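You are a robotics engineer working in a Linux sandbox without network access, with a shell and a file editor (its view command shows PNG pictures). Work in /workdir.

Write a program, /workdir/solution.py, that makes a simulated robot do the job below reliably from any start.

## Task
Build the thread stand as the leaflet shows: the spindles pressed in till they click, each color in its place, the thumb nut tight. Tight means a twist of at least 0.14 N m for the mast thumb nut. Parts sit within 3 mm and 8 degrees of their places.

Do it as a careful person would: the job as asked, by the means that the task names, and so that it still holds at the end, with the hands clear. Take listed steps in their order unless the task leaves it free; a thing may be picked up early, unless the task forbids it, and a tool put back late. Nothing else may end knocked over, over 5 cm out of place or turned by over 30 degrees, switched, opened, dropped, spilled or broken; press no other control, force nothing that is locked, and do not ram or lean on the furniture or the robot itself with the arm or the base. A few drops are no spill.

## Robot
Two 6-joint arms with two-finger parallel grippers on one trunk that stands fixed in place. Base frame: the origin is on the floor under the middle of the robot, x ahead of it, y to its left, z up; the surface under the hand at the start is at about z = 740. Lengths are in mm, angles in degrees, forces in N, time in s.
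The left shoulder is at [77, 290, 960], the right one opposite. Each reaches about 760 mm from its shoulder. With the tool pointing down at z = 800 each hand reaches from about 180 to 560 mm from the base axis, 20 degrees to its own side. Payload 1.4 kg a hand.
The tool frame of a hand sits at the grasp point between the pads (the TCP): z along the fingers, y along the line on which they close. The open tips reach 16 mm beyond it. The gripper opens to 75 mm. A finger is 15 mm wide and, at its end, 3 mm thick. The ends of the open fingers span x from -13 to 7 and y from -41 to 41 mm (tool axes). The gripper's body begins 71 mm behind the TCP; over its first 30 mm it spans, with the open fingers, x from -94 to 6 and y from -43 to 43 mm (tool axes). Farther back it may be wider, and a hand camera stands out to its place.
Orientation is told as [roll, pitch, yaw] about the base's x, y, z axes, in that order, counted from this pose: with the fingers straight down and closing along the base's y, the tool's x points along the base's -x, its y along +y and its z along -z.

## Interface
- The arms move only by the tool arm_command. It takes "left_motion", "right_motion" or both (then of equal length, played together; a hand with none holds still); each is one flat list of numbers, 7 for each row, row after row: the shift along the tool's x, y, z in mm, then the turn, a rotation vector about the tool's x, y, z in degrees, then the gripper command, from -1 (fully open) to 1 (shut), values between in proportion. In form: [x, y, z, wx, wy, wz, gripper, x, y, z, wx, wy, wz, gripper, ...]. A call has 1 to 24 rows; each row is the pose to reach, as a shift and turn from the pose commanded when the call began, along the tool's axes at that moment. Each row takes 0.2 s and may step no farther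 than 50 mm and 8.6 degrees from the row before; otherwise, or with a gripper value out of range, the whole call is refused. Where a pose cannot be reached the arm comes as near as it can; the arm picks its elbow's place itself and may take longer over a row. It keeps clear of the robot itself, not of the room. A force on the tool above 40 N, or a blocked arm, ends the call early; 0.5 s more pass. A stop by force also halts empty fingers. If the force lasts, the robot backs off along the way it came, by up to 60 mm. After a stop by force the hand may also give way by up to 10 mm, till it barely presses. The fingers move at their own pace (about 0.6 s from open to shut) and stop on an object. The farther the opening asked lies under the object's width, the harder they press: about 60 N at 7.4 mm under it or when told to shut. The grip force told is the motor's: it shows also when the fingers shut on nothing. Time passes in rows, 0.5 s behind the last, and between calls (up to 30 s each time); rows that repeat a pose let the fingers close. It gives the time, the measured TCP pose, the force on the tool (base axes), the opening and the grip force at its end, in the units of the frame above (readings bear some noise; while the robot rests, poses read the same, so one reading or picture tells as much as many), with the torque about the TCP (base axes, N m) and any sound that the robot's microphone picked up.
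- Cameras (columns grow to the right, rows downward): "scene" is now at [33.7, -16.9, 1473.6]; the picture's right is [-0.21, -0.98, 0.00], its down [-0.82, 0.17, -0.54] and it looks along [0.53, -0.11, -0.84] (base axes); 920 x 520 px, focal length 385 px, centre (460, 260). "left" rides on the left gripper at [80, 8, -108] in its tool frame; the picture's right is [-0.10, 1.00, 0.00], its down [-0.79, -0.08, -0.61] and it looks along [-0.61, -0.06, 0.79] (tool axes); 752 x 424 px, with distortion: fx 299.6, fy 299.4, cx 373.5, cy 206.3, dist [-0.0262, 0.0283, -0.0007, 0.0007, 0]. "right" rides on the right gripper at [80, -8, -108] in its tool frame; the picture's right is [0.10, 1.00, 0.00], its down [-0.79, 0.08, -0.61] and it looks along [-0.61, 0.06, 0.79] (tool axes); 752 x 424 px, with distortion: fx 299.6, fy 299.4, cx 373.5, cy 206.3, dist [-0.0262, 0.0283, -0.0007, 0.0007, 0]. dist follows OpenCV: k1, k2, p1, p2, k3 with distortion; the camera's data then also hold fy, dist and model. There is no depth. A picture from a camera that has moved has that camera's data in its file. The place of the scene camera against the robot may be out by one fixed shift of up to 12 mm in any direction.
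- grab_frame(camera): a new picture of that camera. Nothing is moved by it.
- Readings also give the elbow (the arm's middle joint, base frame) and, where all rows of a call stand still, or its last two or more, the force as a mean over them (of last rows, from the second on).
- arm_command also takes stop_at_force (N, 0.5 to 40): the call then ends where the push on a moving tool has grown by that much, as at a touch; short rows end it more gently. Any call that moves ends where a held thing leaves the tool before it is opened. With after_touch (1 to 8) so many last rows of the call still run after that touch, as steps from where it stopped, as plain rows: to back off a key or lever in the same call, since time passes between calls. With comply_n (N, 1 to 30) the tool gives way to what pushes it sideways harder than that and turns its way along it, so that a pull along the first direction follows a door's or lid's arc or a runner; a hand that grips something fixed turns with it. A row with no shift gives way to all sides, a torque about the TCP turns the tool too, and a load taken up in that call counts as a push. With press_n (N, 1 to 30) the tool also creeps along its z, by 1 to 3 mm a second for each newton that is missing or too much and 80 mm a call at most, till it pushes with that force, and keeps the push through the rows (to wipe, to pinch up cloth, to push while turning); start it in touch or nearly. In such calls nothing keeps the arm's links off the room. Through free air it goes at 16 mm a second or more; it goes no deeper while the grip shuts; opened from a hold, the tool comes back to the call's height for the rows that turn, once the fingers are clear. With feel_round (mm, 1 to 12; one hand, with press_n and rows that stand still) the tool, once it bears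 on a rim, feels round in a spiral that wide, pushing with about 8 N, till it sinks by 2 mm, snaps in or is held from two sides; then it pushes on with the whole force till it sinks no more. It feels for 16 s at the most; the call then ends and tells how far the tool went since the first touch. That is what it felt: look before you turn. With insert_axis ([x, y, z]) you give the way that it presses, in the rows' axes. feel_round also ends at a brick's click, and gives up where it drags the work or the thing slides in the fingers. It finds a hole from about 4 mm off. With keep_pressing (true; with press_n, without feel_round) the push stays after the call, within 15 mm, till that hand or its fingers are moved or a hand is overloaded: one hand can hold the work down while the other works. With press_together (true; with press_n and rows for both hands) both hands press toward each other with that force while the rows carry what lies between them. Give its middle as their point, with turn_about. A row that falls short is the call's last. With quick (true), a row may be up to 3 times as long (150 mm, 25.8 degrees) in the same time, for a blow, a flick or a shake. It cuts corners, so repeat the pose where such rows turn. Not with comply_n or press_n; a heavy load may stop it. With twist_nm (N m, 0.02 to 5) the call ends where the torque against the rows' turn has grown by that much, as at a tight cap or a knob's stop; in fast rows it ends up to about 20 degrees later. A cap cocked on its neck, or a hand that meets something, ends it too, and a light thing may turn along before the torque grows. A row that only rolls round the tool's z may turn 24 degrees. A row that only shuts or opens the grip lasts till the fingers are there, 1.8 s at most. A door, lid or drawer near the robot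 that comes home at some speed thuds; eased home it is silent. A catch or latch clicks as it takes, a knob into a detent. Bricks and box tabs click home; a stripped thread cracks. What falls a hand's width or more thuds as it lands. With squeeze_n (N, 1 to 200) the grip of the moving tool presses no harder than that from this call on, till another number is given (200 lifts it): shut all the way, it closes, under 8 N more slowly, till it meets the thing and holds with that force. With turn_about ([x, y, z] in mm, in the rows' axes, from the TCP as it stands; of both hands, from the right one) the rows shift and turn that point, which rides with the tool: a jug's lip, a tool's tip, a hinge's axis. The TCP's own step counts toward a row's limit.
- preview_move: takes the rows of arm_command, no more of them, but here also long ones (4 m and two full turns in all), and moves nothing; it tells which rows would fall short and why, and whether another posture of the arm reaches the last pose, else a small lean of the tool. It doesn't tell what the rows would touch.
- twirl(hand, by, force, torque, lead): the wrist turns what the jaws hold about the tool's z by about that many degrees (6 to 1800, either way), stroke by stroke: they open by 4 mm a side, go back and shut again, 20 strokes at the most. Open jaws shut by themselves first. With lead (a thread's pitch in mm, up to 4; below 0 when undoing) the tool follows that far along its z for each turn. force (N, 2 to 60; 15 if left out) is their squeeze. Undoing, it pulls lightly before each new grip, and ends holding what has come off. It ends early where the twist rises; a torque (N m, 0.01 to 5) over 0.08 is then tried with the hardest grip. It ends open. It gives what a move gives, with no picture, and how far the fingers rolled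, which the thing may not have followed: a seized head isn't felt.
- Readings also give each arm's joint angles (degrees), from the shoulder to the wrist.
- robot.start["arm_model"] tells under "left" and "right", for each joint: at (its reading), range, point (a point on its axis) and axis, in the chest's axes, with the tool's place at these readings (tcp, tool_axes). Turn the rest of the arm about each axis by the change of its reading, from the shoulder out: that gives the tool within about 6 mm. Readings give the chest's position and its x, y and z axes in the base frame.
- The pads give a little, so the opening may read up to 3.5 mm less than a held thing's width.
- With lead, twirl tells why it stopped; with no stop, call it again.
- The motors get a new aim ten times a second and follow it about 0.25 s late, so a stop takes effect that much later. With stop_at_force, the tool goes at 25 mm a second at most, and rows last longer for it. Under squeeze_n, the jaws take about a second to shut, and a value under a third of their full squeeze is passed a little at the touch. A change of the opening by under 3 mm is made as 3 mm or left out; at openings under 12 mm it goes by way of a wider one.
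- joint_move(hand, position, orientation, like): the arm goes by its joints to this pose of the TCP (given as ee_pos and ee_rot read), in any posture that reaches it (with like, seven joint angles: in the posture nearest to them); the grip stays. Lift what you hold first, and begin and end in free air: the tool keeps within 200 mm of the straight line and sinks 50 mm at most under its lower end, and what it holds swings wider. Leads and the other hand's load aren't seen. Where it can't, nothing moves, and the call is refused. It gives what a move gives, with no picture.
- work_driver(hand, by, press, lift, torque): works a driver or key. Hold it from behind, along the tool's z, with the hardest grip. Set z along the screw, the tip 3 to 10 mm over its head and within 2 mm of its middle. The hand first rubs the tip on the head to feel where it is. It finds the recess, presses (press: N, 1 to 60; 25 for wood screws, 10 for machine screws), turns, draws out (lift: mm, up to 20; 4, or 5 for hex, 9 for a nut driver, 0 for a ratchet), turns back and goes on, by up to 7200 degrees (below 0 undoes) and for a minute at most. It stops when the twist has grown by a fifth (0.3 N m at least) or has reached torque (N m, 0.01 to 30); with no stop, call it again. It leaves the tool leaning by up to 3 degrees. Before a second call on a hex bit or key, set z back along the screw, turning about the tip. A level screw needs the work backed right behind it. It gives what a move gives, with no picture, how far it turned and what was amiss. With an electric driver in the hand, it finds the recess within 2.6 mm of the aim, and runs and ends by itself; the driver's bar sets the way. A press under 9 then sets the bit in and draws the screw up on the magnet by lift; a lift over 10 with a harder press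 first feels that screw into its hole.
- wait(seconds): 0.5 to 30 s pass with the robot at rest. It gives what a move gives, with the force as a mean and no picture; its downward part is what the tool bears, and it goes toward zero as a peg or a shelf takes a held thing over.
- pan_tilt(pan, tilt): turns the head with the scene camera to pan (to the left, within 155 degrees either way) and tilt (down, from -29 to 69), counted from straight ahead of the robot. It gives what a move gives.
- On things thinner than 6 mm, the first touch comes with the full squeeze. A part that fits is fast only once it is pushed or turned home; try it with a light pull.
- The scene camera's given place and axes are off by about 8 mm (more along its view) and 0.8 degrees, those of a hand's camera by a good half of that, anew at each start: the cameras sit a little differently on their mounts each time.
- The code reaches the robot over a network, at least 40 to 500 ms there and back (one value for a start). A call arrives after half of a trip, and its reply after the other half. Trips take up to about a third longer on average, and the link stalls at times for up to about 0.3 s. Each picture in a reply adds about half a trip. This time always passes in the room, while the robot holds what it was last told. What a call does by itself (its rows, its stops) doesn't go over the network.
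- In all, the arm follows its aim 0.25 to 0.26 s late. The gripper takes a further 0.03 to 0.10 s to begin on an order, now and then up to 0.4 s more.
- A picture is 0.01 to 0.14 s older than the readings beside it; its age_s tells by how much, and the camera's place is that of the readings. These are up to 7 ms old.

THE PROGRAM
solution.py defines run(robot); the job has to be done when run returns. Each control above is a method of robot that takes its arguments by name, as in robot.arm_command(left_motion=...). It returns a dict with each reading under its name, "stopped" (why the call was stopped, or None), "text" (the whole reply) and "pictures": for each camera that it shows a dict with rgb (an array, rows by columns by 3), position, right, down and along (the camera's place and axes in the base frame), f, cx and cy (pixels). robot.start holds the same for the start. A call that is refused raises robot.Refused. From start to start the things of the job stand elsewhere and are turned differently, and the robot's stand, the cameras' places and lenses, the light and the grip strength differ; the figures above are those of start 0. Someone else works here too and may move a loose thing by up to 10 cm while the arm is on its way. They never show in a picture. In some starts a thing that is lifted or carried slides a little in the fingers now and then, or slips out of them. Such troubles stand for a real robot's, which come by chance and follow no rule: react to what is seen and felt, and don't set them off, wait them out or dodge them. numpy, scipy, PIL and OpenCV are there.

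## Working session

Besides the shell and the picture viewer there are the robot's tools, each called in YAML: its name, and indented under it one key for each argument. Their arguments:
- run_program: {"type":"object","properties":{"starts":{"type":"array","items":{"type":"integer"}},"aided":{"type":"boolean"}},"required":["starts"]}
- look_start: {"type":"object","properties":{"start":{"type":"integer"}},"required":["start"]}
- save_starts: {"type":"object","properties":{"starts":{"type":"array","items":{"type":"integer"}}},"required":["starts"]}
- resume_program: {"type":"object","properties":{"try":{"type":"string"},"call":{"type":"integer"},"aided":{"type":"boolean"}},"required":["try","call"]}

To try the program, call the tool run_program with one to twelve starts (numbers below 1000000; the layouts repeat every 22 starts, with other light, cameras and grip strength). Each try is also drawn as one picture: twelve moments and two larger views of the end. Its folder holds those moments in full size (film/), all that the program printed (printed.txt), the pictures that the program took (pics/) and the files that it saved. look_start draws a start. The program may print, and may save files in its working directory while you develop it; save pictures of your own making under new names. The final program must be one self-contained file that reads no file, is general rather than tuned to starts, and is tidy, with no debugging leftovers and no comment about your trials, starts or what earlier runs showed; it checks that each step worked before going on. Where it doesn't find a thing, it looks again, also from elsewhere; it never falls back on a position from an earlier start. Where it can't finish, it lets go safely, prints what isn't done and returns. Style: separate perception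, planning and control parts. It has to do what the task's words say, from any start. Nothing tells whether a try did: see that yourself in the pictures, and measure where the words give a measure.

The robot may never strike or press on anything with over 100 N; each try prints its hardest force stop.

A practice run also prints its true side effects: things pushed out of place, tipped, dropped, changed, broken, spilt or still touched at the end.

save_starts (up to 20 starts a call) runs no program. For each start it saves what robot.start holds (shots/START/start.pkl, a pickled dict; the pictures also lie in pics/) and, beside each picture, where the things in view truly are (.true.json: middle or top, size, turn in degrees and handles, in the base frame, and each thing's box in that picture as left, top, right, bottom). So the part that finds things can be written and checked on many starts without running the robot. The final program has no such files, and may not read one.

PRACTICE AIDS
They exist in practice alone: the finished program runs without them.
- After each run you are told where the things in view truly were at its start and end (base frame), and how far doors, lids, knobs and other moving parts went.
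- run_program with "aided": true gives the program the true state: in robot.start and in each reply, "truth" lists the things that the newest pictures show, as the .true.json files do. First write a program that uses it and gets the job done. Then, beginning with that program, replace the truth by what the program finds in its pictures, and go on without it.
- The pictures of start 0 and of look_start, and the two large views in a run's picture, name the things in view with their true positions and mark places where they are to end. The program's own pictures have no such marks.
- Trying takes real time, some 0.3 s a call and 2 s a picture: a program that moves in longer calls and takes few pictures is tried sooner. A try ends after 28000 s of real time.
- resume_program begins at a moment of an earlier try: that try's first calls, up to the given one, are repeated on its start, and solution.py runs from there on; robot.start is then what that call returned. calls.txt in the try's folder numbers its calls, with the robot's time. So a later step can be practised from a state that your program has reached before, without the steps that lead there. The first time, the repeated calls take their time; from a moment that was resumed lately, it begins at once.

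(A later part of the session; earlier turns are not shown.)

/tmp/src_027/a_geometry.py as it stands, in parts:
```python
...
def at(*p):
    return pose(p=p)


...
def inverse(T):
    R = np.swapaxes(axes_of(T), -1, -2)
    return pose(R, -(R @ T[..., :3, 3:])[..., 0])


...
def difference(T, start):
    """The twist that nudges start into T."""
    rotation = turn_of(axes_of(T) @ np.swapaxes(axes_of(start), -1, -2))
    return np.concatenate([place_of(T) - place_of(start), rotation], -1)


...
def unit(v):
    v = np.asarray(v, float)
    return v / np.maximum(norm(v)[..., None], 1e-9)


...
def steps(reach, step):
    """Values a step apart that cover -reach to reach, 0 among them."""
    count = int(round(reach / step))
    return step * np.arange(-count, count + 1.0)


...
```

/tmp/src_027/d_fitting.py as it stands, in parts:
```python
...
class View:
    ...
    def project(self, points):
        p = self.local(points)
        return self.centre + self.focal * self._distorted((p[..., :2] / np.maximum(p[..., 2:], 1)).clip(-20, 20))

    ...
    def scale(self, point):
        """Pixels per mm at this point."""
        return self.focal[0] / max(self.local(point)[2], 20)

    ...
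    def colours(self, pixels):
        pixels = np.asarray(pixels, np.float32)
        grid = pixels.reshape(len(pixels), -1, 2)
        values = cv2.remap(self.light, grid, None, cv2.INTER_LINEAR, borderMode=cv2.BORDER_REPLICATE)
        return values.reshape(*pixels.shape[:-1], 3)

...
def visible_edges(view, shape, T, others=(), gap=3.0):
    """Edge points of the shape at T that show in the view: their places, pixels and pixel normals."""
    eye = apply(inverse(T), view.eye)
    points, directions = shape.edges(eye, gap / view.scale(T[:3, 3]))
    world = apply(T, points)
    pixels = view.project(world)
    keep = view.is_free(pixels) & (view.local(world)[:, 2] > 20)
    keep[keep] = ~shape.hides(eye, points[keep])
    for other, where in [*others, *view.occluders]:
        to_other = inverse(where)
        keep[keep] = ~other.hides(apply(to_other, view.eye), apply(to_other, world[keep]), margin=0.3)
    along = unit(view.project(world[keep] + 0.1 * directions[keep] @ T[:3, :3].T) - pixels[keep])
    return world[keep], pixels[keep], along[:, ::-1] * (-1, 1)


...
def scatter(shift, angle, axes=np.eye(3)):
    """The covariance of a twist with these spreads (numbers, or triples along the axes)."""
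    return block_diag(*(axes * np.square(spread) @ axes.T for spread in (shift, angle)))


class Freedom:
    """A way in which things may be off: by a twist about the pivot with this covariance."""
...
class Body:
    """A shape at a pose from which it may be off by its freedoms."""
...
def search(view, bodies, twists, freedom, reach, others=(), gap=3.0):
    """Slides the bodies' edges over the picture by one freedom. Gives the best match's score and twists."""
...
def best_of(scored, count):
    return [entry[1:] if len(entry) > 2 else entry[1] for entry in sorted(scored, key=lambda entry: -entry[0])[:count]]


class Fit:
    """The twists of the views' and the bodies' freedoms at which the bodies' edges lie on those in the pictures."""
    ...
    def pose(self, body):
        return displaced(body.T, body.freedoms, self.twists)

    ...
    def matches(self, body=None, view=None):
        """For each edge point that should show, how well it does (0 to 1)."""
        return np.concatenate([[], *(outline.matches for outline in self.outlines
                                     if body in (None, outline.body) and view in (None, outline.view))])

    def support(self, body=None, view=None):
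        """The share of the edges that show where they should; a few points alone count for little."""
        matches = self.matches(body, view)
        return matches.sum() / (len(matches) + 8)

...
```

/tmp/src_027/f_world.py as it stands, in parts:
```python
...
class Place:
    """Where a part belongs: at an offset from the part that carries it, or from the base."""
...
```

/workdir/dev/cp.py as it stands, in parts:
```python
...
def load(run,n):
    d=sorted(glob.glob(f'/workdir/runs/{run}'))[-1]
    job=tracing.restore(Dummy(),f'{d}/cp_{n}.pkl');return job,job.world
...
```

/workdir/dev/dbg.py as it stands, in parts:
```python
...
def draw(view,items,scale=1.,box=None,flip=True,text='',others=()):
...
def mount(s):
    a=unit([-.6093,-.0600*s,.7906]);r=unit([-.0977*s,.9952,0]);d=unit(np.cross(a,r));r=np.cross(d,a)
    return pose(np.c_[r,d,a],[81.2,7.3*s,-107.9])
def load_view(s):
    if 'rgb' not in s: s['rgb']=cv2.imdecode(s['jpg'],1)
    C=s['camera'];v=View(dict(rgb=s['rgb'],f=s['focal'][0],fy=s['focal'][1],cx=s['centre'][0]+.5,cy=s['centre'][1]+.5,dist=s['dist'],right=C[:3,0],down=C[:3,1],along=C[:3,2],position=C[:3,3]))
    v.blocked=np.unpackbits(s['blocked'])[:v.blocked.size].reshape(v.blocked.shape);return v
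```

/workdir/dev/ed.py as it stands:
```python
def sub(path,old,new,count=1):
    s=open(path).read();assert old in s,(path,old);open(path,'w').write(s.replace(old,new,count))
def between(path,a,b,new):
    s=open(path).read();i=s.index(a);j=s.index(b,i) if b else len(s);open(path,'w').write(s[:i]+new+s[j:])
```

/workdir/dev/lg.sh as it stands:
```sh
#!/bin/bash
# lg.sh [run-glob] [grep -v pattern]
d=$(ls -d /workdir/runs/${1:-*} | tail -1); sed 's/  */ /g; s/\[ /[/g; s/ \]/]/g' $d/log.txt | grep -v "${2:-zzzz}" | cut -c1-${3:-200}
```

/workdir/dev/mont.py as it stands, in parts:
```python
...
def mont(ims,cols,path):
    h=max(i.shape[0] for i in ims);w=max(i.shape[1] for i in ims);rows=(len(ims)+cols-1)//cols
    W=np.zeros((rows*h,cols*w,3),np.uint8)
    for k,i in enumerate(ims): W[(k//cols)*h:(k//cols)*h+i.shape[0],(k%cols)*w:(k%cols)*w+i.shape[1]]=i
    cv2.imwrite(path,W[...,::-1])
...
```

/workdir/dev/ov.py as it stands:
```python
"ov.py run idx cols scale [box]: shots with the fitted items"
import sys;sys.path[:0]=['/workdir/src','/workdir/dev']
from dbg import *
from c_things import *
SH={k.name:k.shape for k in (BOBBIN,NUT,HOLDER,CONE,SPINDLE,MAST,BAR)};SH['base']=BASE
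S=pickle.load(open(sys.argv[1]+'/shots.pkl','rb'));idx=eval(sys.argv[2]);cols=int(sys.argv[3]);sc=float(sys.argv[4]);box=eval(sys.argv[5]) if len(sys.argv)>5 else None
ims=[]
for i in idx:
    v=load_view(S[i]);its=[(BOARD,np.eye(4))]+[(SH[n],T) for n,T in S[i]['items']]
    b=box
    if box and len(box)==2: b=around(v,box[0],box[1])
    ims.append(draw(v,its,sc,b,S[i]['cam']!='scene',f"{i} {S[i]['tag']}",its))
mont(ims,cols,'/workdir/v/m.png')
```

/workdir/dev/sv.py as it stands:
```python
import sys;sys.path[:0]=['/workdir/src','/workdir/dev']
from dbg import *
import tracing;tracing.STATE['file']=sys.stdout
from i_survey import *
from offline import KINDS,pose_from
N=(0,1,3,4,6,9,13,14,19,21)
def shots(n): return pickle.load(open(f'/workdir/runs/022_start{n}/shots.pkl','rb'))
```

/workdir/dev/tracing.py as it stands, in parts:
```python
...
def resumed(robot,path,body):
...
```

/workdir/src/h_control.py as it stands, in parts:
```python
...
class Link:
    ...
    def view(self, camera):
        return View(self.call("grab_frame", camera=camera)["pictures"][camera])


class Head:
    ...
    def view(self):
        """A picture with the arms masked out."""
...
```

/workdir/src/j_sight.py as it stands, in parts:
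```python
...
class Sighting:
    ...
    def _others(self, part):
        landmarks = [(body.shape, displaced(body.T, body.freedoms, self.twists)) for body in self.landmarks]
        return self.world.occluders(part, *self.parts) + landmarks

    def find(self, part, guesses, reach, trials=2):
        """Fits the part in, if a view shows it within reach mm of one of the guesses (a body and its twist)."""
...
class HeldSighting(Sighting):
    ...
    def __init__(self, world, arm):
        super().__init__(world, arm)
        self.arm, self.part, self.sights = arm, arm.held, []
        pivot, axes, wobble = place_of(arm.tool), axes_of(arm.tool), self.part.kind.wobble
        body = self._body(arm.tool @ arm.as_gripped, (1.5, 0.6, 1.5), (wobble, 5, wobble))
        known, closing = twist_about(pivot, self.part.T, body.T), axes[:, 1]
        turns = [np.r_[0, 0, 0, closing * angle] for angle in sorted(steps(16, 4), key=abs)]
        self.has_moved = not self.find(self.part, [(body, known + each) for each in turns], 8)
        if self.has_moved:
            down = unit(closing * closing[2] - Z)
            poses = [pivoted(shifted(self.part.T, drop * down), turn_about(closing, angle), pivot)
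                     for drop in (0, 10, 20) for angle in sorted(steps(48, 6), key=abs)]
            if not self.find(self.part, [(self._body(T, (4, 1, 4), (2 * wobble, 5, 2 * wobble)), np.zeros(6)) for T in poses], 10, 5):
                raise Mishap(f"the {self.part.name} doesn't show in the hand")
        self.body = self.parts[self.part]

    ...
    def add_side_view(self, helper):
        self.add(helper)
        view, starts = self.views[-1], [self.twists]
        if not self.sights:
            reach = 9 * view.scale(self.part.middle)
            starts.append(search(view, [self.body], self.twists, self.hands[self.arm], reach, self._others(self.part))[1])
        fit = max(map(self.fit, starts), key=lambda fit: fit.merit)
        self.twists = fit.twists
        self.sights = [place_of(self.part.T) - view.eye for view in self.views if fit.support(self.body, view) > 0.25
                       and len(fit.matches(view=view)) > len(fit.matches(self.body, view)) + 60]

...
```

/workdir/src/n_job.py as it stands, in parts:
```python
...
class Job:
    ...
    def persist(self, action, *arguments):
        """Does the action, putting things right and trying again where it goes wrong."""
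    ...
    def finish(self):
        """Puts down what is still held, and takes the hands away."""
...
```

```bash
cd /workdir && cat >> dev/tracing.py <<'E'
def cont(job,w,upto=None):
    "continues the job from a checkpoint"
    from n_job import BOBBIN,MAST,SPINDLE,HOLDER,CONE,BAR,NUT,Place,at,BOBBIN_SEAT,MAST_SEAT,SPINDLE_SEATS,COLLAR,FLANGE,MAST_SHOULDER,BAR_THICKNESS,THREAD_START,unseen_parts,Mishap
    job.to_do+=['x']*9
    def fit(kind,places,colours=None):
        done=[p for p in w.seated if p.kind is kind];n=len(done)
        r=done+job.fit(kind,places[n:],colours and colours[n:])
        if kind.name==upto: raise StopIteration
        return r
    try:
        fit(BOBBIN,[Place(BOBBIN_SEAT)]);mast,=fit(MAST,[Place(MAST_SEAT)]);sp=fit(SPINDLE,[Place(s) for s in SPINDLE_SEATS])
        hs=fit(HOLDER,[Place(at(0,0,COLLAR),s) for s in sp]);fit(CONE,[Place(at(0,0,FLANGE),h) for h in hs],[p.colour for p in w.parts if p.kind is CONE])
        bar,=fit(BAR,[Place(at(0,0,MAST_SHOULDER),mast)]);nut,=(p for p in w.parts if p.kind is NUT)
        job.persist(job.fasten,nut,Place(at(0,0,BAR_THICKNESS+THREAD_START),bar));print('unseen',job.persist(unseen_parts,w))
    except StopIteration: pass
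    job.finish()
E
cat > dev/rs.sh <<'E'
#!/bin/bash
# rs.sh run call upto : solution.py continues from a checkpoint
cat > /workdir/solution.py <<F
import sys;sys.path[:0]=['/workdir/src','/workdir/dev']
import n_job,tracing
def run(robot): tracing.resumed(robot,'/workdir/runs/$1/cp_$2.pkl',lambda job,w: tracing.cont(job,w,'$3'))
F
E
chmod +x dev/rs.sh; dev/rs.sh 027_start0 53 mast; cat solution.py; sed -n 50,55p runs/027_start0/calls.txt | cut -c1-100
```

```text
import sys;sys.path[:0]=['/workdir/src','/workdir/dev']
import n_job,tracing
def run(robot): tracing.resumed(robot,'/workdir/runs/027_start0/cp_53.pkl',lambda job,w: tracing.cont(job,w,'mast'))
50 118.7 s arm_command
51 119.0 s grab_frame
52 122.9 s arm_command
53 123.1 s grab_frame
54 130.1 s arm_command
55 133.9 s arm_command
```

resume_program:
  try: "027_start0"
  call: 53
  aided: true

```text
start 0: the program ran to its end; ended at 433 s after 147 calls; force stops 0; side effects: none; picture: runs/028_start0/film.png
truly, at the start (base frame, mm): cone holder middle [429.0, 156.0, 765.0], turned 86.0 degrees; red thread cone middle [458.0, -424.0, 780.0], turned -68.0 degrees; cone holder middle [594.0, 181.0, 765.0], turned 82.0 degrees; yellow thread cone middle [384.0, -219.0, 769.0], turned 152.0 degrees; cone holder middle [729.0, 49.0, 754.0], turned -88.0 degrees; blue thread cone middle [490.0, -502.0, 769.0], turned -67.0 degrees; square mast middle [638.0, 64.0, 765.0], turned 44.0 degrees; guide bar middle [627.0, -320.0, 763.0], turned -90.0 degrees; wound bobbin middle [628.0, -95.0, 757.0], turned -90.0 degrees; spindle middle [473.0, 132.0, 797.0], turned -90.0 degrees; spindle middle [473.0, 90.0, 797.0], turned -90.0 degrees; spindle middle [473.0, 48.0, 797.0], turned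 -90.0 degrees; mast thumb nut middle [533.0, -355.0, 758.0], turned -138.0 degrees; thread stand base middle [504.0, -120.0, 771.0], turned -90.0 degrees; thread stand parts board middle [558.0, -120.0, 753.0], turned -90.0 degrees
truly, at the end (base frame, mm): cone holder middle [429.0, 156.0, 765.0], turned 86.0 degrees; red thread cone middle [458.0, -424.0, 780.0], turned -68.0 degrees; cone holder middle [594.0, 181.0, 765.0], turned 82.0 degrees; yellow thread cone middle [384.0, -219.0, 769.0], turned 152.0 degrees; cone holder middle [459.0, 341.0, 754.0], turned -93.0 degrees; blue thread cone middle [490.0, -502.0, 769.0], turned -67.0 degrees; square mast middle [543.0, -120.0, 866.0], turned 0.0 degrees; guide bar middle [627.0, -320.0, 763.0], turned -90.0 degrees; wound bobbin middle [543.0, -200.0, 779.0], turned -99.0 degrees; spindle middle [473.0, 132.0, 797.0], turned -90.0 degrees; spindle middle [473.0, 90.0, 797.0], turned -90.0 degrees; spindle middle [473.0, 48.0, 797.0], turned -90.0 degrees; mast thumb nut middle [533.0, -355.0, 758.0], turned -138.0 degrees; jar sealer head middle [320.0, 671.0, 1027.0], slid to 0.2 (shut 0.0, open 36.0); jar sealer middle [365.0, 680.0, 970.0], turned 0.0 degrees; jar sealer pump middle [435.0, 700.0, 996.0], slid to -0.0 (shut 0.0, open 40.0)
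truly, parts that move: jar sealer head slides from 0 (shut) to 36 (open) mm: 0.2 at the start, 0.2 to 0.2 on the way, 0.2 at the end; jar sealer pump slides from 0 (shut) to 40 (open) mm: -0 at the start, -0 to -0 on the way, -0 at the end
```

```bash
cd /workdir && dev/lg.sh 028_start0 "look" 180
```

```text
#57 base 0.783575842770467 [-0.09 0.2 0. 0. 0. -0.18]
#57 PLAN cone holder [226. 168. 3.] left final=False cost 9.2 az-11 tilt59 lean-30 hold az0 tilt53 lean0 to [-49. 461. -11.]
#61 fit cone holder [0] 0.63/211 [0.5 -0.9 -0. 0. -0. 0.] err[2.1 -2.1 0.4] tilt 0.1/0 base [0.2 -0. 0.]
#63 WEAK find cone holder sup 0.35 n 121 err[4.8 -1. 1.] tilt 0.1/0
#63 fit cone holder [1] 0.39/94 [0.3 0.8 0. -0. -0. 0.] err[2.4 -1.3 0.4] tilt 0.1/0 base [0.2 -0. 0.]
#67 closed cone holder w 18.8 g 16.6 off [3.7 -2.8 8.9 -0.4 -1.5 0.3]
#72 WEAK find cone holder sup 0.19 n 230 err[2.4 -2.9 0.6] tilt 2.0/13
#72 fit cone holder [2] 0.47/208 [3.3 -1.5 1.2 11. 2.2 -2.] err[-0.4 -0.3 0.8] tilt 11.1/13 base [0.2 -0. 0.]
#78 set_down cone holder err[-0. 0.2 1.2] tilt 1.0/0
#81 base 0.7844049353357939 [-0.12 0.18 0. 0. 0. -0.17]
#81 moved? cone holder
#83 recognise cone holder [3] sup [0.51] lvl True lead 0.67 ev 91 SURE [-46. 461. 3.] err[-0.8 -0.5 0.3] tilt 0.0/0
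#83 PLAN bobbin [124. 25. 6.] right final=True cost 0.3 az20 tilt35 lean0 hold az0 tilt35 lean0 to [39. -80. 22.]
#88 fit bobbin [4] 0.55/138 [1.3 0.5 -0.1 0. -0. -0.] err[1.6 0.7 -0.3] tilt 0.1/0 base [0.2 -0. 0.]
#90 fit bobbin [5] 0.56/158 [1. 0.4 -0.2 0. -0. -0.] err[2.5 1. -0.4] tilt 0.1/0 base [0.2 0. 0.]
#94 closed bobbin w 19.1 g 16.4 off [0.1 0.6 0.9 -0.1 -0.3 -0.1]
#96 fit bobbin [6] 0.57/100 [-0. -0.1 0.2 0.5 -1.8 -0.2] err[3.7 1.5 -0.2] tilt 1.5/1 base [0.2 0. 0.]
#102 fit bobbin [7, 8] 0.52/105 0.41/58 [-3.2 -0.5 1.7 1. -0.7 0.2] err[0.6 0.5 1.3] tilt 1.4/2 base [0.2 0. 0.]
#102 measured 2 2 0.47
#102 line_up bobbin miss [3.9 -3.6 -15. -0.9 -1. 0.] 
#110 fit bobbin [9, 10] 0.49/105 0.51/50 [-3.1 -0.4 1.7 0.6 0.3 0.] err[0.8 0. 1.2] tilt 1.0/1 base [0.2 0.1 0.]
#110 measured 2 2 0.48
#110 line_up bobbin miss [-0.4 2.1 0.1 0.5 -0.8 -0.] 
#113 bear off[-1.1 -0.1 18.1 -0.2 0.1 -0.] push[0.2 0.2 -2.7] F[1.1 -0.5 1.9] w19.1
#114 bear off[-0.2 -0.2 14.5 -0.2 -0. -0.1] push[-0.9 0.1 -1.] F[2. -0.3 0.6] w19.1
#115 slid off[0.4 -0.4 1.2 -0.2 -0.1 -0.2] push[0.7 0.2 -1.3] F[-0.9 -0.5 -0.1] w19.1
#120 fit bobbin [11, 12] 0.63/160 0.63/104 [-0. -0.5 0.6 -1.3 -1.3 -0.] err[0.3 -0.6 0.4] tilt 1.8/0 base [0.3 -0.2 0.]
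#120 seated bobbin [-0.01 -0.54 0.55 -1.31 -1.25 -0.01] 0.6474227138972105 0.6437566580175215 [-0.03 -0.42 0.54 -0.73 -1.02 -0.01]
#120 STEP bobbin clock 269.1 real 260 cpu 12
#124 base 0.7895239412846794 [-0.13 0.3 0. 0. -0. -0.15]
#124 PLAN mast [134. 184. 14.] left final=True cost 7.5 az0 tilt36 lean36 hold az0 tilt90 lean0 to [39. -0. 10.]
#128 fit mast [13] 0.52/210 [0.9 1.3 -0. 0. 0. -0.1] err[0.9 1.8 -0.] tilt 90.0/90 base [0.2 0.2 0.]
#130 fit mast [14] 0.52/238 [0.1 1.1 -0. 0. 0. 0.1] err[0.9 2.9 -0.1] tilt 90.1/90 base [0.2 0.2 0.]
#134 closed mast w 15.5 g 59.7 off [0.3 0.2 0.3 -0.2 -0.1 0.1]
#135 rocked 4 11.2
#137 fit mast [15] 0.59/78 [-0.2 0.5 0.1 3.4 0.4 1.7] err[2.4 -0.3 -0.5] tilt 94.0/92 base [0.2 0.2 0.]
#144 fit mast [16, 17] 0.64/55 0.58/131 [-1.7 0.1 -0.1 0.4 1.5 -0.7] err[-0.5 -3. 3.] tilt 2.0/2 base [0.3 0.2 0.]
#144 measured 2 1 2.61
#144 line_up mast miss [0.6 -2.8 -6.1 -1.1 1.7 0.9] 
#151 WEAK find mast sup 0.31 n 110 err[0.1 -3.1 1.5] tilt 4.8/0
#158 fit mast [18, 19, 20, 21] 0.51/49 0.23/158 0.26/174 0.31/178 [-4.2 0.5 -0.7 -0.1 14. 0.5] err[-2.4 1. -0.1] tilt 2.2/0 base [0.3 0.1 0.1]
#158 measured 4 1 3.0
#158 line_up mast miss [7.6 -4.3 3. -0.3 -2.2 -1.1] 
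#167 fit mast [22, 23, 24, 25] 0.69/50 0.63/181 0.60/142 0.57/165 [1.7 -0.5 -0.5 -0.2 -2.4 -0.2] err[0.4 0.3 -0.7] tilt 2.2/2 base [0.2 0.2 0.1]
#167 measured 4 3 0.74
#167 line_up mast miss [-8. 1.5 -1.3 0.8 2.1 -0.4] 
#181 fit mast [26, 27, 28, 29] 0.64/49 0.62/163 0.56/89 0.62/182 [1.8 -0.5 -0.2 -0.2 -2.5 -0.] err[0. 0.1 0.3] tilt 0.1/0 base [0.2 0.3 0.1]
#181 measured 4 3 0.61
#181 line_up mast miss [-1.8 -0.1 -1.3 -0.1 0. -0.7] 
#189 bear off[-0. 0.3 27.7 0.2 -0. -0.2] push[-0.4 0.2 -1.4] F[-0.1 -0.1 0.6] w11.2
#190 bear off[-1.6 0.5 20.5 0.3 0.6 -0.6] push[-1.4 0.7 -0.4] F[0.7 -0.8 -0.4] w11.2
#191 slid off[-0.1 -0.4 -0.9 -0.1 0.2 -0.3] push[0. -0.1 -0.] F[-1.1 0.7 1.4] w11.2
#196 fit mast [30, 31] 0.62/244 0.58/174 [0.4 0.2 -0.9 0.3 -0.2 -1.6] err[0.2 -0.1 0.1] tilt 0.3/0 base [0.1 0.1 0.]
#196 seated mast [0.43 0.23 -0.93 0.28 -0.17 -1.56] 0.615878042666457 0.6173337715615758 [0.25 0.21 -0.67 0.27 -0.1 -1.29]
#196 STEP mast clock 416.3 real 477 cpu 22
#200 END 433.3
```

```bash
cd /workdir && export OMP_NUM_THREADS=1 OPENBLAS_NUM_THREADS=1; grep "look 1[5-9] \|look 2[0-3] " runs/028_start0/log.txt | cut -c1-150; python3 dev/ov.py runs/028_start0 "[16,18,22,17,19,23]" 3 0.72
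```

```text
#137    look 15 l sup 0.61/28 0.50/12 ign 3 tw [-1.   1.2 -1.5  0.   0.2  0. ]
#141    look 16 l sup  ign 3 tw [0. 0. 0. 0. 0. 0.]
#144    look 17 r sup 0.55/269 0.79/214 ign 1 tw [ 0.3 -1.2 -0.1 -0.5 -0.2  0. ]
#151    look 18 l sup  ign 3 tw [0. 0. 0. 0. 0. 0.]
#152    look 19 r sup 0.55/269 0.78/204 ign 1 tw [-0.1 -0.1  0.1  0.  -0.   0. ]
#155    look 20 r sup 0.47/73 0.70/251 0.46/92 ign 0 tw [-1.5  0.5  1.1 -0.  -0.2  0.3]
#158    look 21 r sup 0.69/90 0.80/198 0.30/4 ign 0 tw [ 0.2 -0.4 -0.1 -0.1  0.  -0.1]
#161    look 22 l sup  ign 3 tw [0. 0. 0. 0. 0. 0.]
#162    look 23 r sup 0.69/94 0.79/196 0.18/2 ign 1 tw [ 0.2 -0.2  0.1 -0.  -0.1 -0. ]
```

View /workdir/v/m.png

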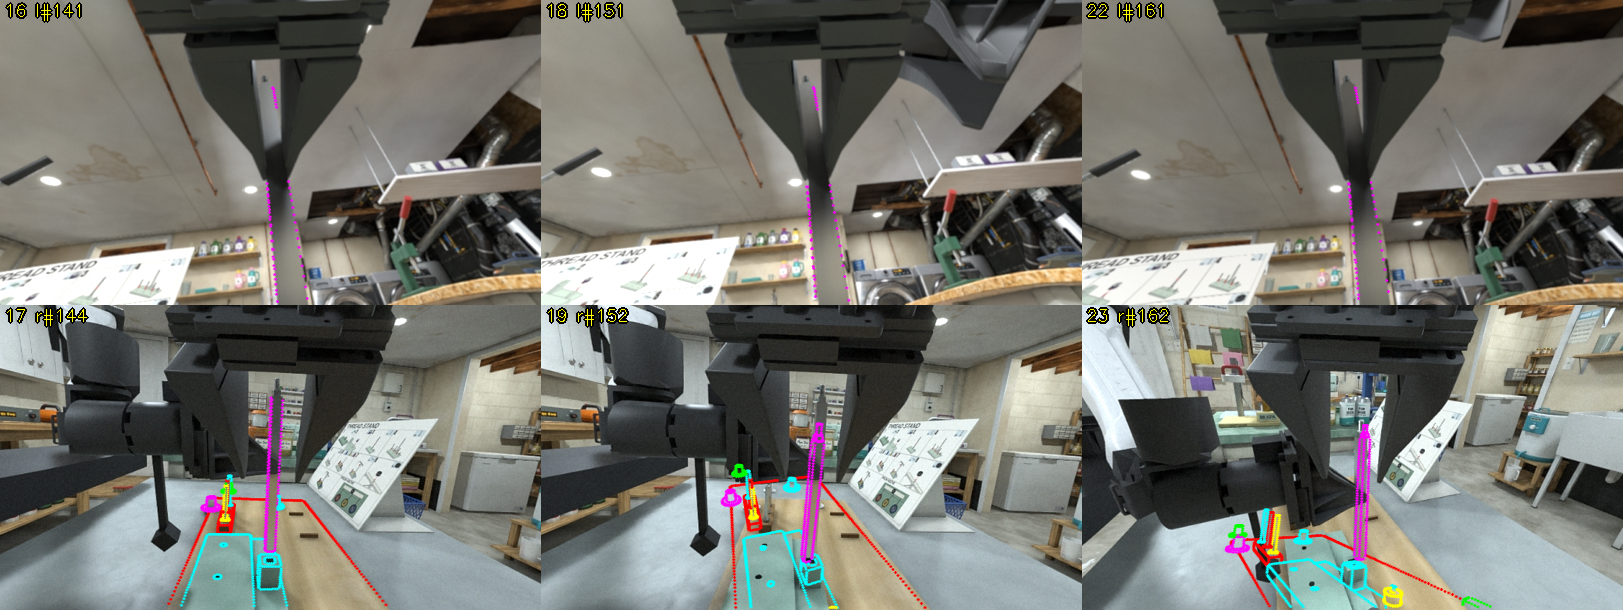

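```bash
cd /workdir && export OMP_NUM_THREADS=1 OPENBLAS_NUM_THREADS=1; python3 - <<'E'
import sys;sys.path[:0]=['/workdir/dev']
from cp import *
from dbg import load_view,pickle,draw,mont
job,w=load('028_start0',120);arm=w.arms[0];S=pickle.load(open('runs/028_start0/shots.pkl','rb'))
def inhand(i): return arm.mount@inverse(S[i]['camera'])@[T for n,T in S[i]['items'] if n=='mast'][0]
for i in (15,16,18,22,26): print(i,difference(inhand(i),inhand(26)))
v=load_view(S[18]);v.camera=arm.mount;ims=[]
for i in (16,26):
  b=Body(MAST.shape,inhand(i),Freedom(np.zeros(3),scatter((1.5,.6,1.5),(.5,5,.5))))
  for bl in ((0.8,),(1.2,.8),(2,1.2,.8),BLURS):
    f=Fit([v],[b],{},[],bl,2.0);print(i,bl,f.support(),len(f.matches()),f.twists[b.freedoms[0]],f.merit)
  ims.append(draw(v,[(MAST.shape,b.T)],2,(276,0,476,424)));ims.append(draw(v,[(MAST.shape,f.pose(b))],2,(276,0,476,424)))
mont(ims,4,'v/m.png')
E
```

```text
15 [-0.7   0.11 -1.26  0.24  2.68  0.2 ]
16 [-1.22 -0.24  1.55  0.58  0.41 -0.04]
18 [-0.11  0.88 -6.53 -0.04  2.48  0.17]
22 [ 0.57 -0.08 -0.27  0.23  0.08 -0.05]
26 [0. 0. 0. 0. 0. 0.]
16 (0.8,) 0.48349702830961483 55 [ 0.2  -0.07 -0.03  0.03  0.78 -0.02] 0.4833068256702466
16 (1.2, 0.8) 0.31083449615005776 111 [-0.26  0.09 -1.1  -0.03  5.08  0.72] 0.2997048698618028
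16 (2, 1.2, 0.8) 0.3146940432773037 109 [-0.3   0.08 -1.16 -0.01  5.2   0.76] 0.30253037329066595
16 (4, 2, 1.2, 0.8) 0.2999677198932764 112 [-0.3   0.08 -1.15 -0.    5.11  0.75] 0.28808409115863387
26 (0.8,) 0.4750582887653796 49 [ 0.01  0.01  0.18  0.03 -0.25 -0.23] 0.47434451638777714
26 (1.2, 0.8) 0.3401130133576994 106 [ 0.01  0.06 -0.29  0.15  5.75  0.72] 0.3295939133269407
26 (2, 1.2, 0.8) 0.38947579795163323 87 [-0.28  0.11 -0.84  0.14  5.06  0.65] 0.3799246689453553
26 (4, 2, 1.2, 0.8) 0.3810434019556385 90 [-0.26  0.12 -0.83  0.13  4.98  0.65] 0.3717115070966351
```

View /workdir/v/m.png

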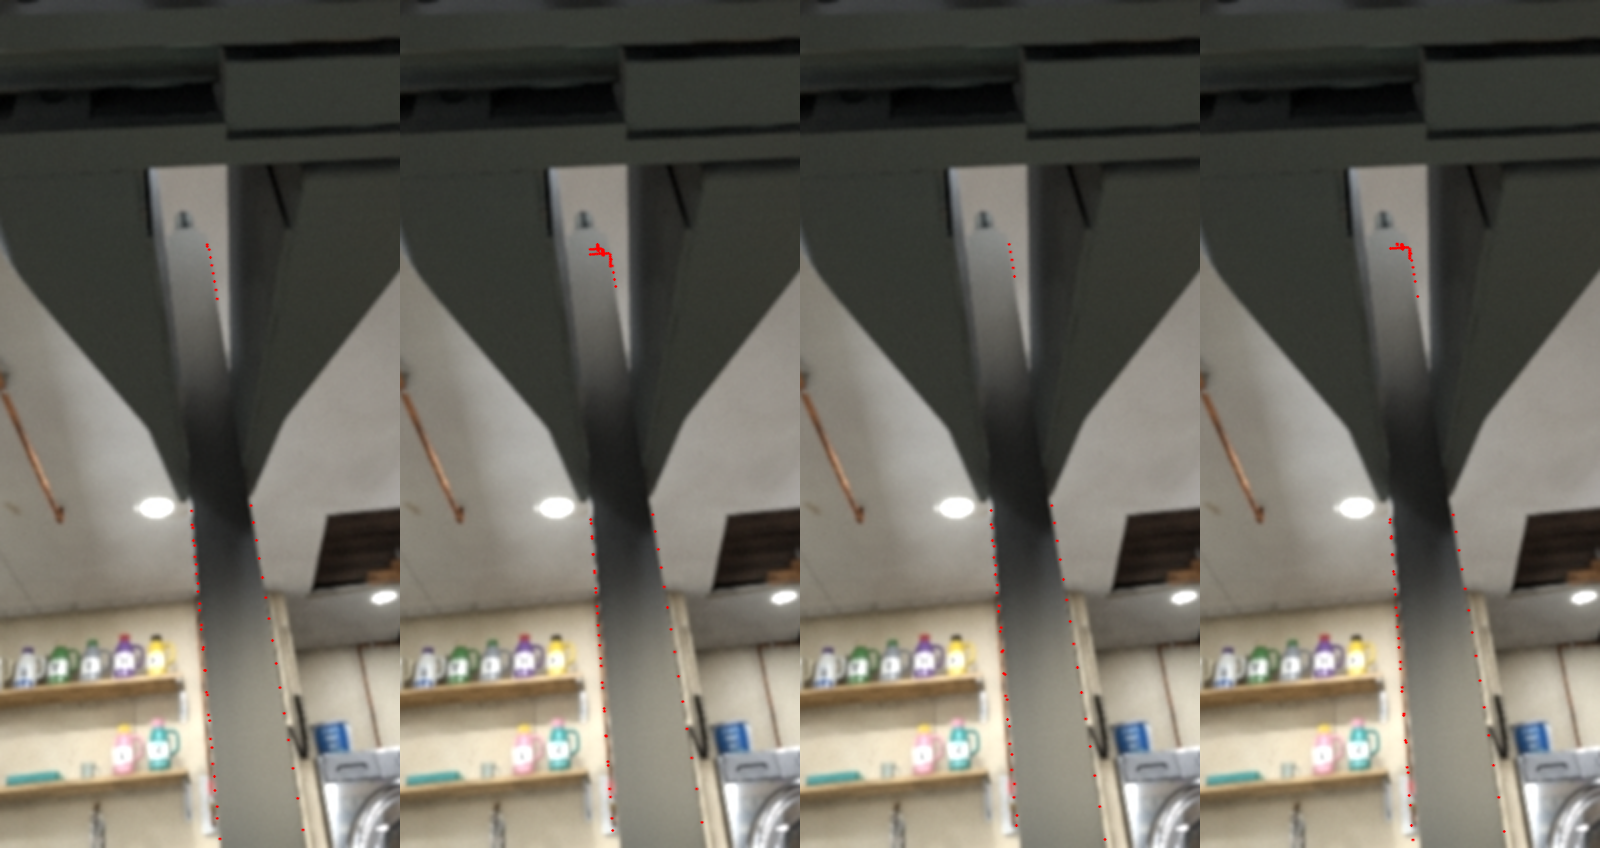

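```bash
cd /workdir && export OMP_NUM_THREADS=1 OPENBLAS_NUM_THREADS=1; (timeout 280 python3 dev/rec_test.py 0 > /tmp/rec0_before.txt 2>&1 &  timeout 280 python3 dev/rec_test.py 1 > /tmp/rec1_before.txt 2>&1; wait); tail -4 /tmp/rec0_before.txt /tmp/rec1_before.txt | cut -c1-200; cat dev/rec_test.py | head -40
```

```text
import sys,time;sys.path[:0]=['/workdir/src','/workdir/dev']
from sv import *
from j_sight import *
import tracing,j_sight
j_sight.trace=lambda *a:None
rng=np.random.default_rng(0)
def test(S,name,kindname):
    out=[]
    tr={}
    for s in S:
        for t in s['truth']:
            if t['name'] in KINDS: tr.setdefault((t['name'],tuple(np.round(np.array(t['centre'])/15))),(t,S[-1]['origin']))
    for (nm,_),(t,o) in tr.items():
        c=np.array(t['centre'])-o
        if c[2]>35 or abs(c[0])<60 and abs(c[1])<110: continue
        vs=[]
        for s in S:
            if s['cam']=='scene' or not any(u['name']==nm and norm(np.array(u['centre'])-t['centre'])<3 for u in s['truth']): continue
            v=load_view(s);d=norm(c-v.eye);px=v.project(c)
            if d<330 and norm((px-v.centre)/(300,170))<1 and v.is_free(px[None])[0]: v.freedoms=[Freedom(c,scatter(.8,.1))];vs.append((d,v))
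        vs=[v for d,v in sorted(vs,key=lambda e:e[0])]
        if not vs: continue
        w=World();k=KINDS[nm];col=nm.split()[0] if 'thread cone' in nm else None
        p=Part(k,k.resting((*(c[:2]+rng.normal(size=2)*4),support_level(c)),0,0),12,col);r=Recognition(w,p)
        second=[v for v in vs if angle_between(c-v.eye,c-vs[0].eye)>25][:1]
        for v in [vs[0]]+second:
            t0=time.time();r.add(v);m=apply(r.best.T,(0,0,29) if col else k.shape.middle);tilt=angle_between(axis_of(r.best.T),Z)
            bad=norm(m-c)>4.5 or min(abs(tilt-t['tilt']),abs(180-tilt-t['tilt']) if k is BOBBIN else 999)>8
            if bad or not r.is_sure and (r.best.is_level or len(r.views)>1): print(name,nm,len(r.views),'BAD' if bad else 'ok','SURE' if r.is_sure else '-',np.array(r.best.supports),r.best.is_level,'lead %.2f col %.1f'%(r.lead,r.best.evidence),(m-c).round(1),round(tilt),t['tilt'],'%.1fs'%(time.time()-t0))
            out.append(r.lead)
            if r.is_sure: break
    return out
for n in N[int(sys.argv[1])::2]: o=test(shots(n),n,None);print(n,len(o),min(o))
for n in (11,2,12,15)[int(sys.argv[1])::2]: o=test(pickle.load(open(f'runs/023_start{n}/shots.pkl','rb'))[:20],n,None);print(n,len(o),min(o))tail: option used in invalid context -- 4
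```

```bash
cd /workdir && export OMP_NUM_THREADS=1 OPENBLAS_NUM_THREADS=1; cat > /tmp/e2.py <<'E'
import sys;sys.path[:0]=['/workdir/dev']
from ed import *
f='src/d_fitting.py'
sub(f,'''    along = unit(view.project(world[keep]''','''    cells = np.floor(pixels[keep] * 2 / gap) @ (1, 4096)  # edges that are seen end on would crowd into a few pixels
    keep = np.flatnonzero(keep)[np.unique(cells, return_index=True)[1]]
    along = unit(view.project(world[keep]''')
f='src/j_sight.py'
between(f,'''        view, starts = self.views[-1], [self.twists]''','''        self.twists = fit.twists
        self.sights''','''        view, fit, slide = self.views[-1], self.fit(self.twists), self.body.freedoms[0]
        if not self.sights or fit.support(self.body, view) < 0.4:
            reach, others = 9 * view.scale(self.part.middle), self._others(self.part)
            scored = [search(view, [self.body], {**self.twists, slide: self.twists[slide] + each}, self.hands[self.arm], reach, others)
                      for each in self.turns]
            fit = max([fit, *map(self.fit, best_of(scored, 2))], key=lambda fit: fit.merit)
''')
sub(f,'''        turns = [np.r_[0, 0, 0, closing * angle] for angle in sorted(steps(16, 4), key=abs)]
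        self.has_moved = not self.find(self.part, [(body, known + each) for each in turns], 8)''','''        self.turns = [np.r_[0, 0, 0, closing * angle] for angle in sorted(steps(16, 4), key=abs)]
        self.has_moved = not self.find(self.part, [(body, known + each) for each in self.turns], 8)''')
E
python3 /tmp/e2.py; (timeout 280 python3 dev/rec_test.py 0 > /tmp/rec0_after.txt 2>&1 &  timeout 280 python3 dev/rec_test.py 1 > /tmp/rec1_after.txt 2>&1; wait); for f in before after; do echo == $f; cat /tmp/rec0_$f.txt /tmp/rec1_$f.txt | grep -v "^[0-9]* [0-9]* [0-9.]*$" | cut -c1-130; done
```

```text
== before
0 cone holder 1 ok - [0.5] True lead 0.64 col 78.4 [ 0.5 -0.   0.5] 0 0 1.3s
3 red thread cone 1 ok - [0.5] True lead 0.17 col 92.2 [-1.4 -2.3  0.6] 96 96 1.3s
13 mast thumb nut 1 ok - [0.7] True lead 0.19 col 76.8 [0.4 0.2 0.6] 0 0 0.9s
11 mast thumb nut 1 ok - [0.7] True lead 0.20 col 75.2 [0.1 0.2 0.6] 0 0 0.7s
11 wound bobbin 1 BAD - [0.5] False lead 0.10 col 30.9 [18.8 -9.7 -7.1] 73 1 0.6s
12 mast thumb nut 1 ok - [0.6] True lead 0.11 col 56.6 [ 0.4 -0.1  0.6] 0 0 0.8s
12 wound bobbin 1 BAD - [0.4] False lead 0.03 col 47.4 [ 16.7  -4.3 -14.5] 29 1 0.6s
1 mast thumb nut 1 ok - [0.7] True lead 0.17 col 75.8 [0.2 0.2 0.6] 0 0 0.9s
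4 cone holder 1 BAD - [0.4] False lead 0.13 col 53.7 [ 0.7  4.8 -0.4] 28 21 1.1s
9 yellow thread cone 1 ok - [0.7] True lead 0.19 col 116.8 [-1.3  4.3  0.2] 96 96 1.2s
14 wound bobbin 1 ok - [0.7] True lead 0.16 col 138.6 [ 0.4  0.6 -0.1] 0 0 0.6s
21 red thread cone 1 ok - [0.7] True lead 0.17 col 130.2 [-0.   0.2  0.4] 96 96 1.2s
21 cone holder 1 BAD SURE [0.7] True lead 0.75 col 135.3 [3.6 3.1 0.3] 0 0 0.9s
2 cone holder 1 BAD SURE [0.7] True lead 0.79 col 124.2 [ 7.3 -0.2  0.8] 0 0 1.1s
15 wound bobbin 1 BAD - [0.5] False lead 0.25 col 45.3 [ 11.2  18.4 -23.8] 39 1 0.5s
== after
0 cone holder 1 ok - [0.5] True lead 0.63 col 74.0 [ 0.4 -0.   0.5] 0 0 1.1s
11 wound bobbin 1 BAD - [0.4] False lead 0.09 col 19.5 [ 21.1  -5.2 -10.9] 24 1 0.6s
12 mast thumb nut 1 ok - [0.6] True lead 0.18 col 55.9 [ 0.4 -0.1  0.6] 0 0 0.9s
12 wound bobbin 1 BAD - [0.5] False lead 0.25 col 35.0 [ 20.4   0.5 -14.2] 31 1 0.6s
4 cone holder 1 BAD - [0.6] False lead 0.02 col 45.0 [  6.8  -4.9 -15.3] 138 21 0.9s
21 cone holder 1 BAD SURE [0.7] True lead 0.75 col 130.7 [3.5 3.1 0.3] 0 0 0.9s
2 cone holder 1 BAD SURE [0.7] True lead 0.78 col 121.1 [ 7.3 -0.2  0.8] 0 0 1.2s
15 wound bobbin 1 BAD - [0.5] False lead 0.41 col 35.3 [  8.   21.  -24.5] 39 1 0.5s
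```

```bash
cd /workdir && dev/rs.sh 027_start10 663 x
```

```text
(no output)
```

resume_program:
  try: "027_start10"
  call: 663
  aided: true

```text
start 10: the program ran to its end; ended at 1668 s after 112 calls; force stops 0; side effects: none; picture: runs/029_start10/film.png
truly, at the start (base frame, mm): cone holder middle [637.0, 333.0, 765.0], turned -169.0 degrees; red thread cone middle [499.0, -212.0, 780.0], turned -126.0 degrees; cone holder middle [492.0, 296.0, 765.0], turned 168.0 degrees; yellow thread cone middle [509.0, -437.0, 759.0], turned -2.0 degrees; cone holder middle [403.0, 292.0, 754.0], turned 158.0 degrees; blue thread cone middle [619.0, -345.0, 780.0], turned 5.0 degrees; square mast middle [638.0, 165.0, 765.0], turned 46.0 degrees; guide bar middle [627.0, -220.0, 763.0], turned -90.0 degrees; wound bobbin middle [381.0, -22.0, 746.0], turned -94.0 degrees; spindle middle [473.0, 232.0, 797.0], turned -90.0 degrees; spindle middle [473.0, 190.0, 797.0], turned -90.0 degrees; spindle middle [473.0, 148.0, 797.0], turned -90.0 degrees; mast thumb nut middle [532.0, -275.0, 758.0], turned 98.0 degrees; jar sealer middle [365.0, 780.0, 970.0], turned 0.0 degrees; canning lid middle [580.0, 680.0, 951.0], turned -10.0 degrees; new plum jam jar middle [580.0, 680.0, 896.0], turned -10.0 degrees
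truly, at the end (base frame, mm): cone holder middle [478.0, 55.0, 788.0], turned 151.0 degrees; red thread cone middle [478.0, 56.0, 807.0], turned -86.0 degrees; cone holder middle [478.0, -19.0, 788.0], turned 141.0 degrees; yellow thread cone middle [477.0, -19.0, 807.0], turned 158.0 degrees; cone holder middle [478.0, -94.0, 788.0], turned 107.0 degrees; blue thread cone middle [478.0, -94.0, 807.0], turned 37.0 degrees; square mast middle [542.0, -20.0, 866.0], turned -1.0 degrees; guide bar middle [512.0, -17.0, 955.0], turned -94.0 degrees; wound bobbin middle [542.0, -99.0, 779.0], turned -132.0 degrees; spindle middle [478.0, 56.0, 799.0], turned -119.0 degrees; spindle middle [478.0, -19.0, 799.0], turned -111.0 degrees; spindle middle [478.0, -94.0, 799.0], turned -120.0 degrees; mast thumb nut middle [542.0, -20.0, 966.0], turned 8.0 degrees; jar sealer middle [365.0, 780.0, 970.0], turned 0.0 degrees; canning lid middle [580.0, 680.0, 951.0], turned -10.0 degrees
truly, parts that move: jar sealer head slides from 0 (shut) to 36 (open) mm: 0.2 at the start, 0.2 to 0.2 on the way, 0.2 at the end; jar sealer pump slides from 0 (shut) to 40 (open) mm: -0 at the start, -0 to -0 on the way, -0 at the end
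unseen []
```

```bash
cd /workdir && dev/lg.sh "029_start10" "zzz" 150 | grep -v "stroke 20 False" | cut -c1-150; cat runs/029_start10/printed.txt
```

```text
#667 look 0 r sup 0.70/68 0.39/25 0.69/178 0.69/86 ign 11 tw [0. -0.2 -0.1 -0.1 0. -0.]
#667 gap 6.08 skew -0.6 bar[6.5 1. 204.] y-91.0 t0 nut[37.5 1. 222.] y127.0 t0 base[-0.5 1. 20.] y-90.0 t0
#669 look 1 r sup 0.69/58 0.52/34 0.69/210 0.64/96 ign 11 tw [0.1 -0.2 0.5 -0. 0. -0.]
#669 gap 6.01 skew -0.4 bar[6.5 1. 204.] y-91.0 t0 nut[37.5 1. 222.] y127.0 t0 base[-0.5 1. 20.] y-90.0 t0
#672 look 2 r sup 0.69/138 0.49/37 0.63/169 0.50/100 ign 11 tw [-0.3 -0. 1. -0. 0. 0.1]
#672 gap 6.22 skew 0.1 bar[6.5 1. 204.] y-91.0 t0 nut[37.5 1. 222.] y127.0 t0 base[-0.5 1. 20.] y-90.0 t0
#674 look 3 r sup 0.67/68 0.27/4 0.33/9 0.74/55 0.61/124 0.51/86 ign 9 tw [-4.1 -2.9 0.4 -0.2 0.2 0.]
#674 gap 6.10 skew 0.2 bar[6.5 1. 204.] y-91.0 t0 nut[37.5 1. 222.] y127.0 t0 base[-0.5 1. 20.] y-90.0 t0
#687 look 4 r sup 0.59/53 0.13/3 0.22/5 0.54/145 0.50/97 ign 12 tw [-1.7 0.5 0.3 0.1 0. 0.1]
#687 gap 4.70 skew -1.9 bar[7.5 2. 204.] y-93.0 t0 nut[37.5 1. 220.] y53.0 t0 base[-0.5 1. 20.] y-90.0 t0
#703 look 5 r sup 0.68/54 0.00/2 0.34/10 0.61/147 0.52/97 ign 11 tw [-0.5 0. -0. -0. 0. 0.]
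#703 gap 3.69 skew -0.6 bar[6.5 2. 204.] y-91.0 t0 nut[37.5 1. 219.] y-26.0 t0 base[-0.5 1. 20.] y-90.0 t0
#716 look 6 r sup 0.68/56 0.60/21 0.64/157 0.52/96 ign 11 tw [-0.6 -0.1 0.1 -0. -0. -0.1]
#716 gap 2.46 skew -2.2 bar[6.5 2. 204.] y-93.0 t0 nut[37.5 1. 218.] y-104.0 t0 base[-0.5 1. 20.] y-90.0 t0
#726 look 7 r sup 0.70/54 0.04/7 0.32/137 0.47/98 ign 12 tw [0. 0.1 0. 0. -0. 0.]
#726 gap 1.29 skew -0.7 bar[7.5 3. 204.] y-94.0 t0 nut[37.5 1. 217.] y37.0 t0 base[-0.5 1. 20.] y-90.0 t0
#730 look 8 r sup 0.68/62 0.59/20 0.37/18 0.59/158 0.51/98 ign 10 tw [-0.6 -0.4 0.1 -0. 0. -0.]
#730 gap 1.37 skew -2.6 bar[6.5 2. 204.] y-93.0 t0 nut[37.5 1. 217.] y-72.0 t0 base[-0.5 1. 20.] y-90.0 t0
#734 look 9 r sup 0.68/57 0.20/6 0.31/138 0.49/98 ign 12 tw [0.1 0.1 -0.3 -0. 0. -0.]
#734 gap 1.08 skew -0.1 bar[6.5 2. 204.] y-93.0 t0 nut[37.5 1. 217.] y178.0 t0 base[-0.5 1. 20.] y-90.0 t0
#738 look 10 r sup 0.69/57 0.18/16 0.29/137 0.49/85 ign 12 tw [-0.1 0.1 0.2 0. 0. 0.]
#738 gap 0.17 skew -0.3 bar[6.5 2. 204.] y-93.0 t0 nut[37.5 0. 217.] y68.0 t0 base[-0.5 1. 20.] y-90.0 t0
#738 STEP run down clock 1549.8 real 2124 cpu 6
#742 look 11 r sup 0.68/62 0.01/1 0.31/10 0.25/134 0.51/88 ign 11 tw [-0.2 -0.2 -0.1 -0. 0. 0.]
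#742 gap -0.51 skew -0.2 bar[7.5 3. 204.] y-93.0 t0 nut[37.5 1. 216.] y-41.0 t0 base[-0.5 1. 20.] y-90.0 t0
#746 look 12 r sup 0.66/67 0.59/24 0.38/12 0.57/147 0.55/86 ign 10 tw [-0.8 -0.2 0.4 0. 0.1 -0.]
#746 gap -0.33 skew -2.9 bar[7.5 2. 204.] y-93.0 t0 nut[37.5 1. 216.] y-151.0 t0 base[-0.5 1. 20.] y-90.0 t0
#752 look 13 r sup 0.68/55 0.12/11 0.28/129 0.50/86 ign 12 tw [0.2 -0. 0. -0. -0. -0.]
#752 gap -0.32 skew -0.6 bar[7.5 3. 204.] y-94.0 t0 nut[37.5 1. 216.] y99.0 t0 base[-0.5 1. 20.] y-90.0 t0
#754 ! arm_command stopped in row 15 (right hand): the torque grew by the amount asked; the commanded pose is now the measured one
#755 stroke 20 True turned -66 dz -1.8 M [-0.01 0.03 0.01] w 26.7
#757 look 14 r sup 0.67/67 0.05/2 0.32/21 0.26/137 0.54/85 ign 11 tw [-0. -0.2 -0.3 -0. -0. 0.]
#757 gap -0.37 skew -0.1 bar[7.5 2. 204.] y-93.0 t0 nut[37.5 1. 215.] y34.0 t0 base[-0.5 1. 20.] y-90.0 t0
#759 stroke 32 False turned -23 dz -1.3 M [-0.01 0.02 0.26] w 26.4
#761 look 15 r sup 0.62/76 0.13/5 0.35/39 0.25/133 0.48/83 ign 12 tw [-0.8 -0. -0.2 -0. 0.1 0.]
#761 gap -0.67 skew 0.0 bar[7.5 3. 204.] y-94.0 t0 nut[37.5 1. 215.] y20.0 t0 base[-0.5 1. 20.] y-90.0 t0
#762 ! arm_command stopped in row 17 (right hand): the torque grew by the amount asked; the commanded pose is now the measured one
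#763 stroke 32 True turned -15 dz 1.3 M [-0.01 0.1 0.12] w 26.7
#765 look 16 r sup 0.63/73 0.15/4 0.30/24 0.24/132 0.54/84 ign 12 tw [-0. -0. 0. 0. -0. -0.]
#765 gap -1.08 skew 0.0 bar[7.5 3. 204.] y-95.0 t0 nut[37.5 1. 215.] y7.0 t0 base[-0.5 1. 20.] y-90.0 t0
#767 lookout l cost 1.5 az -17 tilt 60 [-56. 45. 139.] legs 2
#770 look 17 l sup 0.62/85 0.63/104 0.48/34 0.70/120 0.33/10 0.19/12 0.12/6 0.04/1 0.47/52 0.75/124 0.76/128 0.68/129 0.53/29 0.36/12 ign 4 tw [0.8 0.
#770 shown [('bobbin', np.float64(0.54)), ('mast', np.float64(0.71)), ('spindle', np.float64(0.4)), ('spindle', np.float64(0.0)), ('spindle', np.float
#775 END 1668.1
unseen []
```

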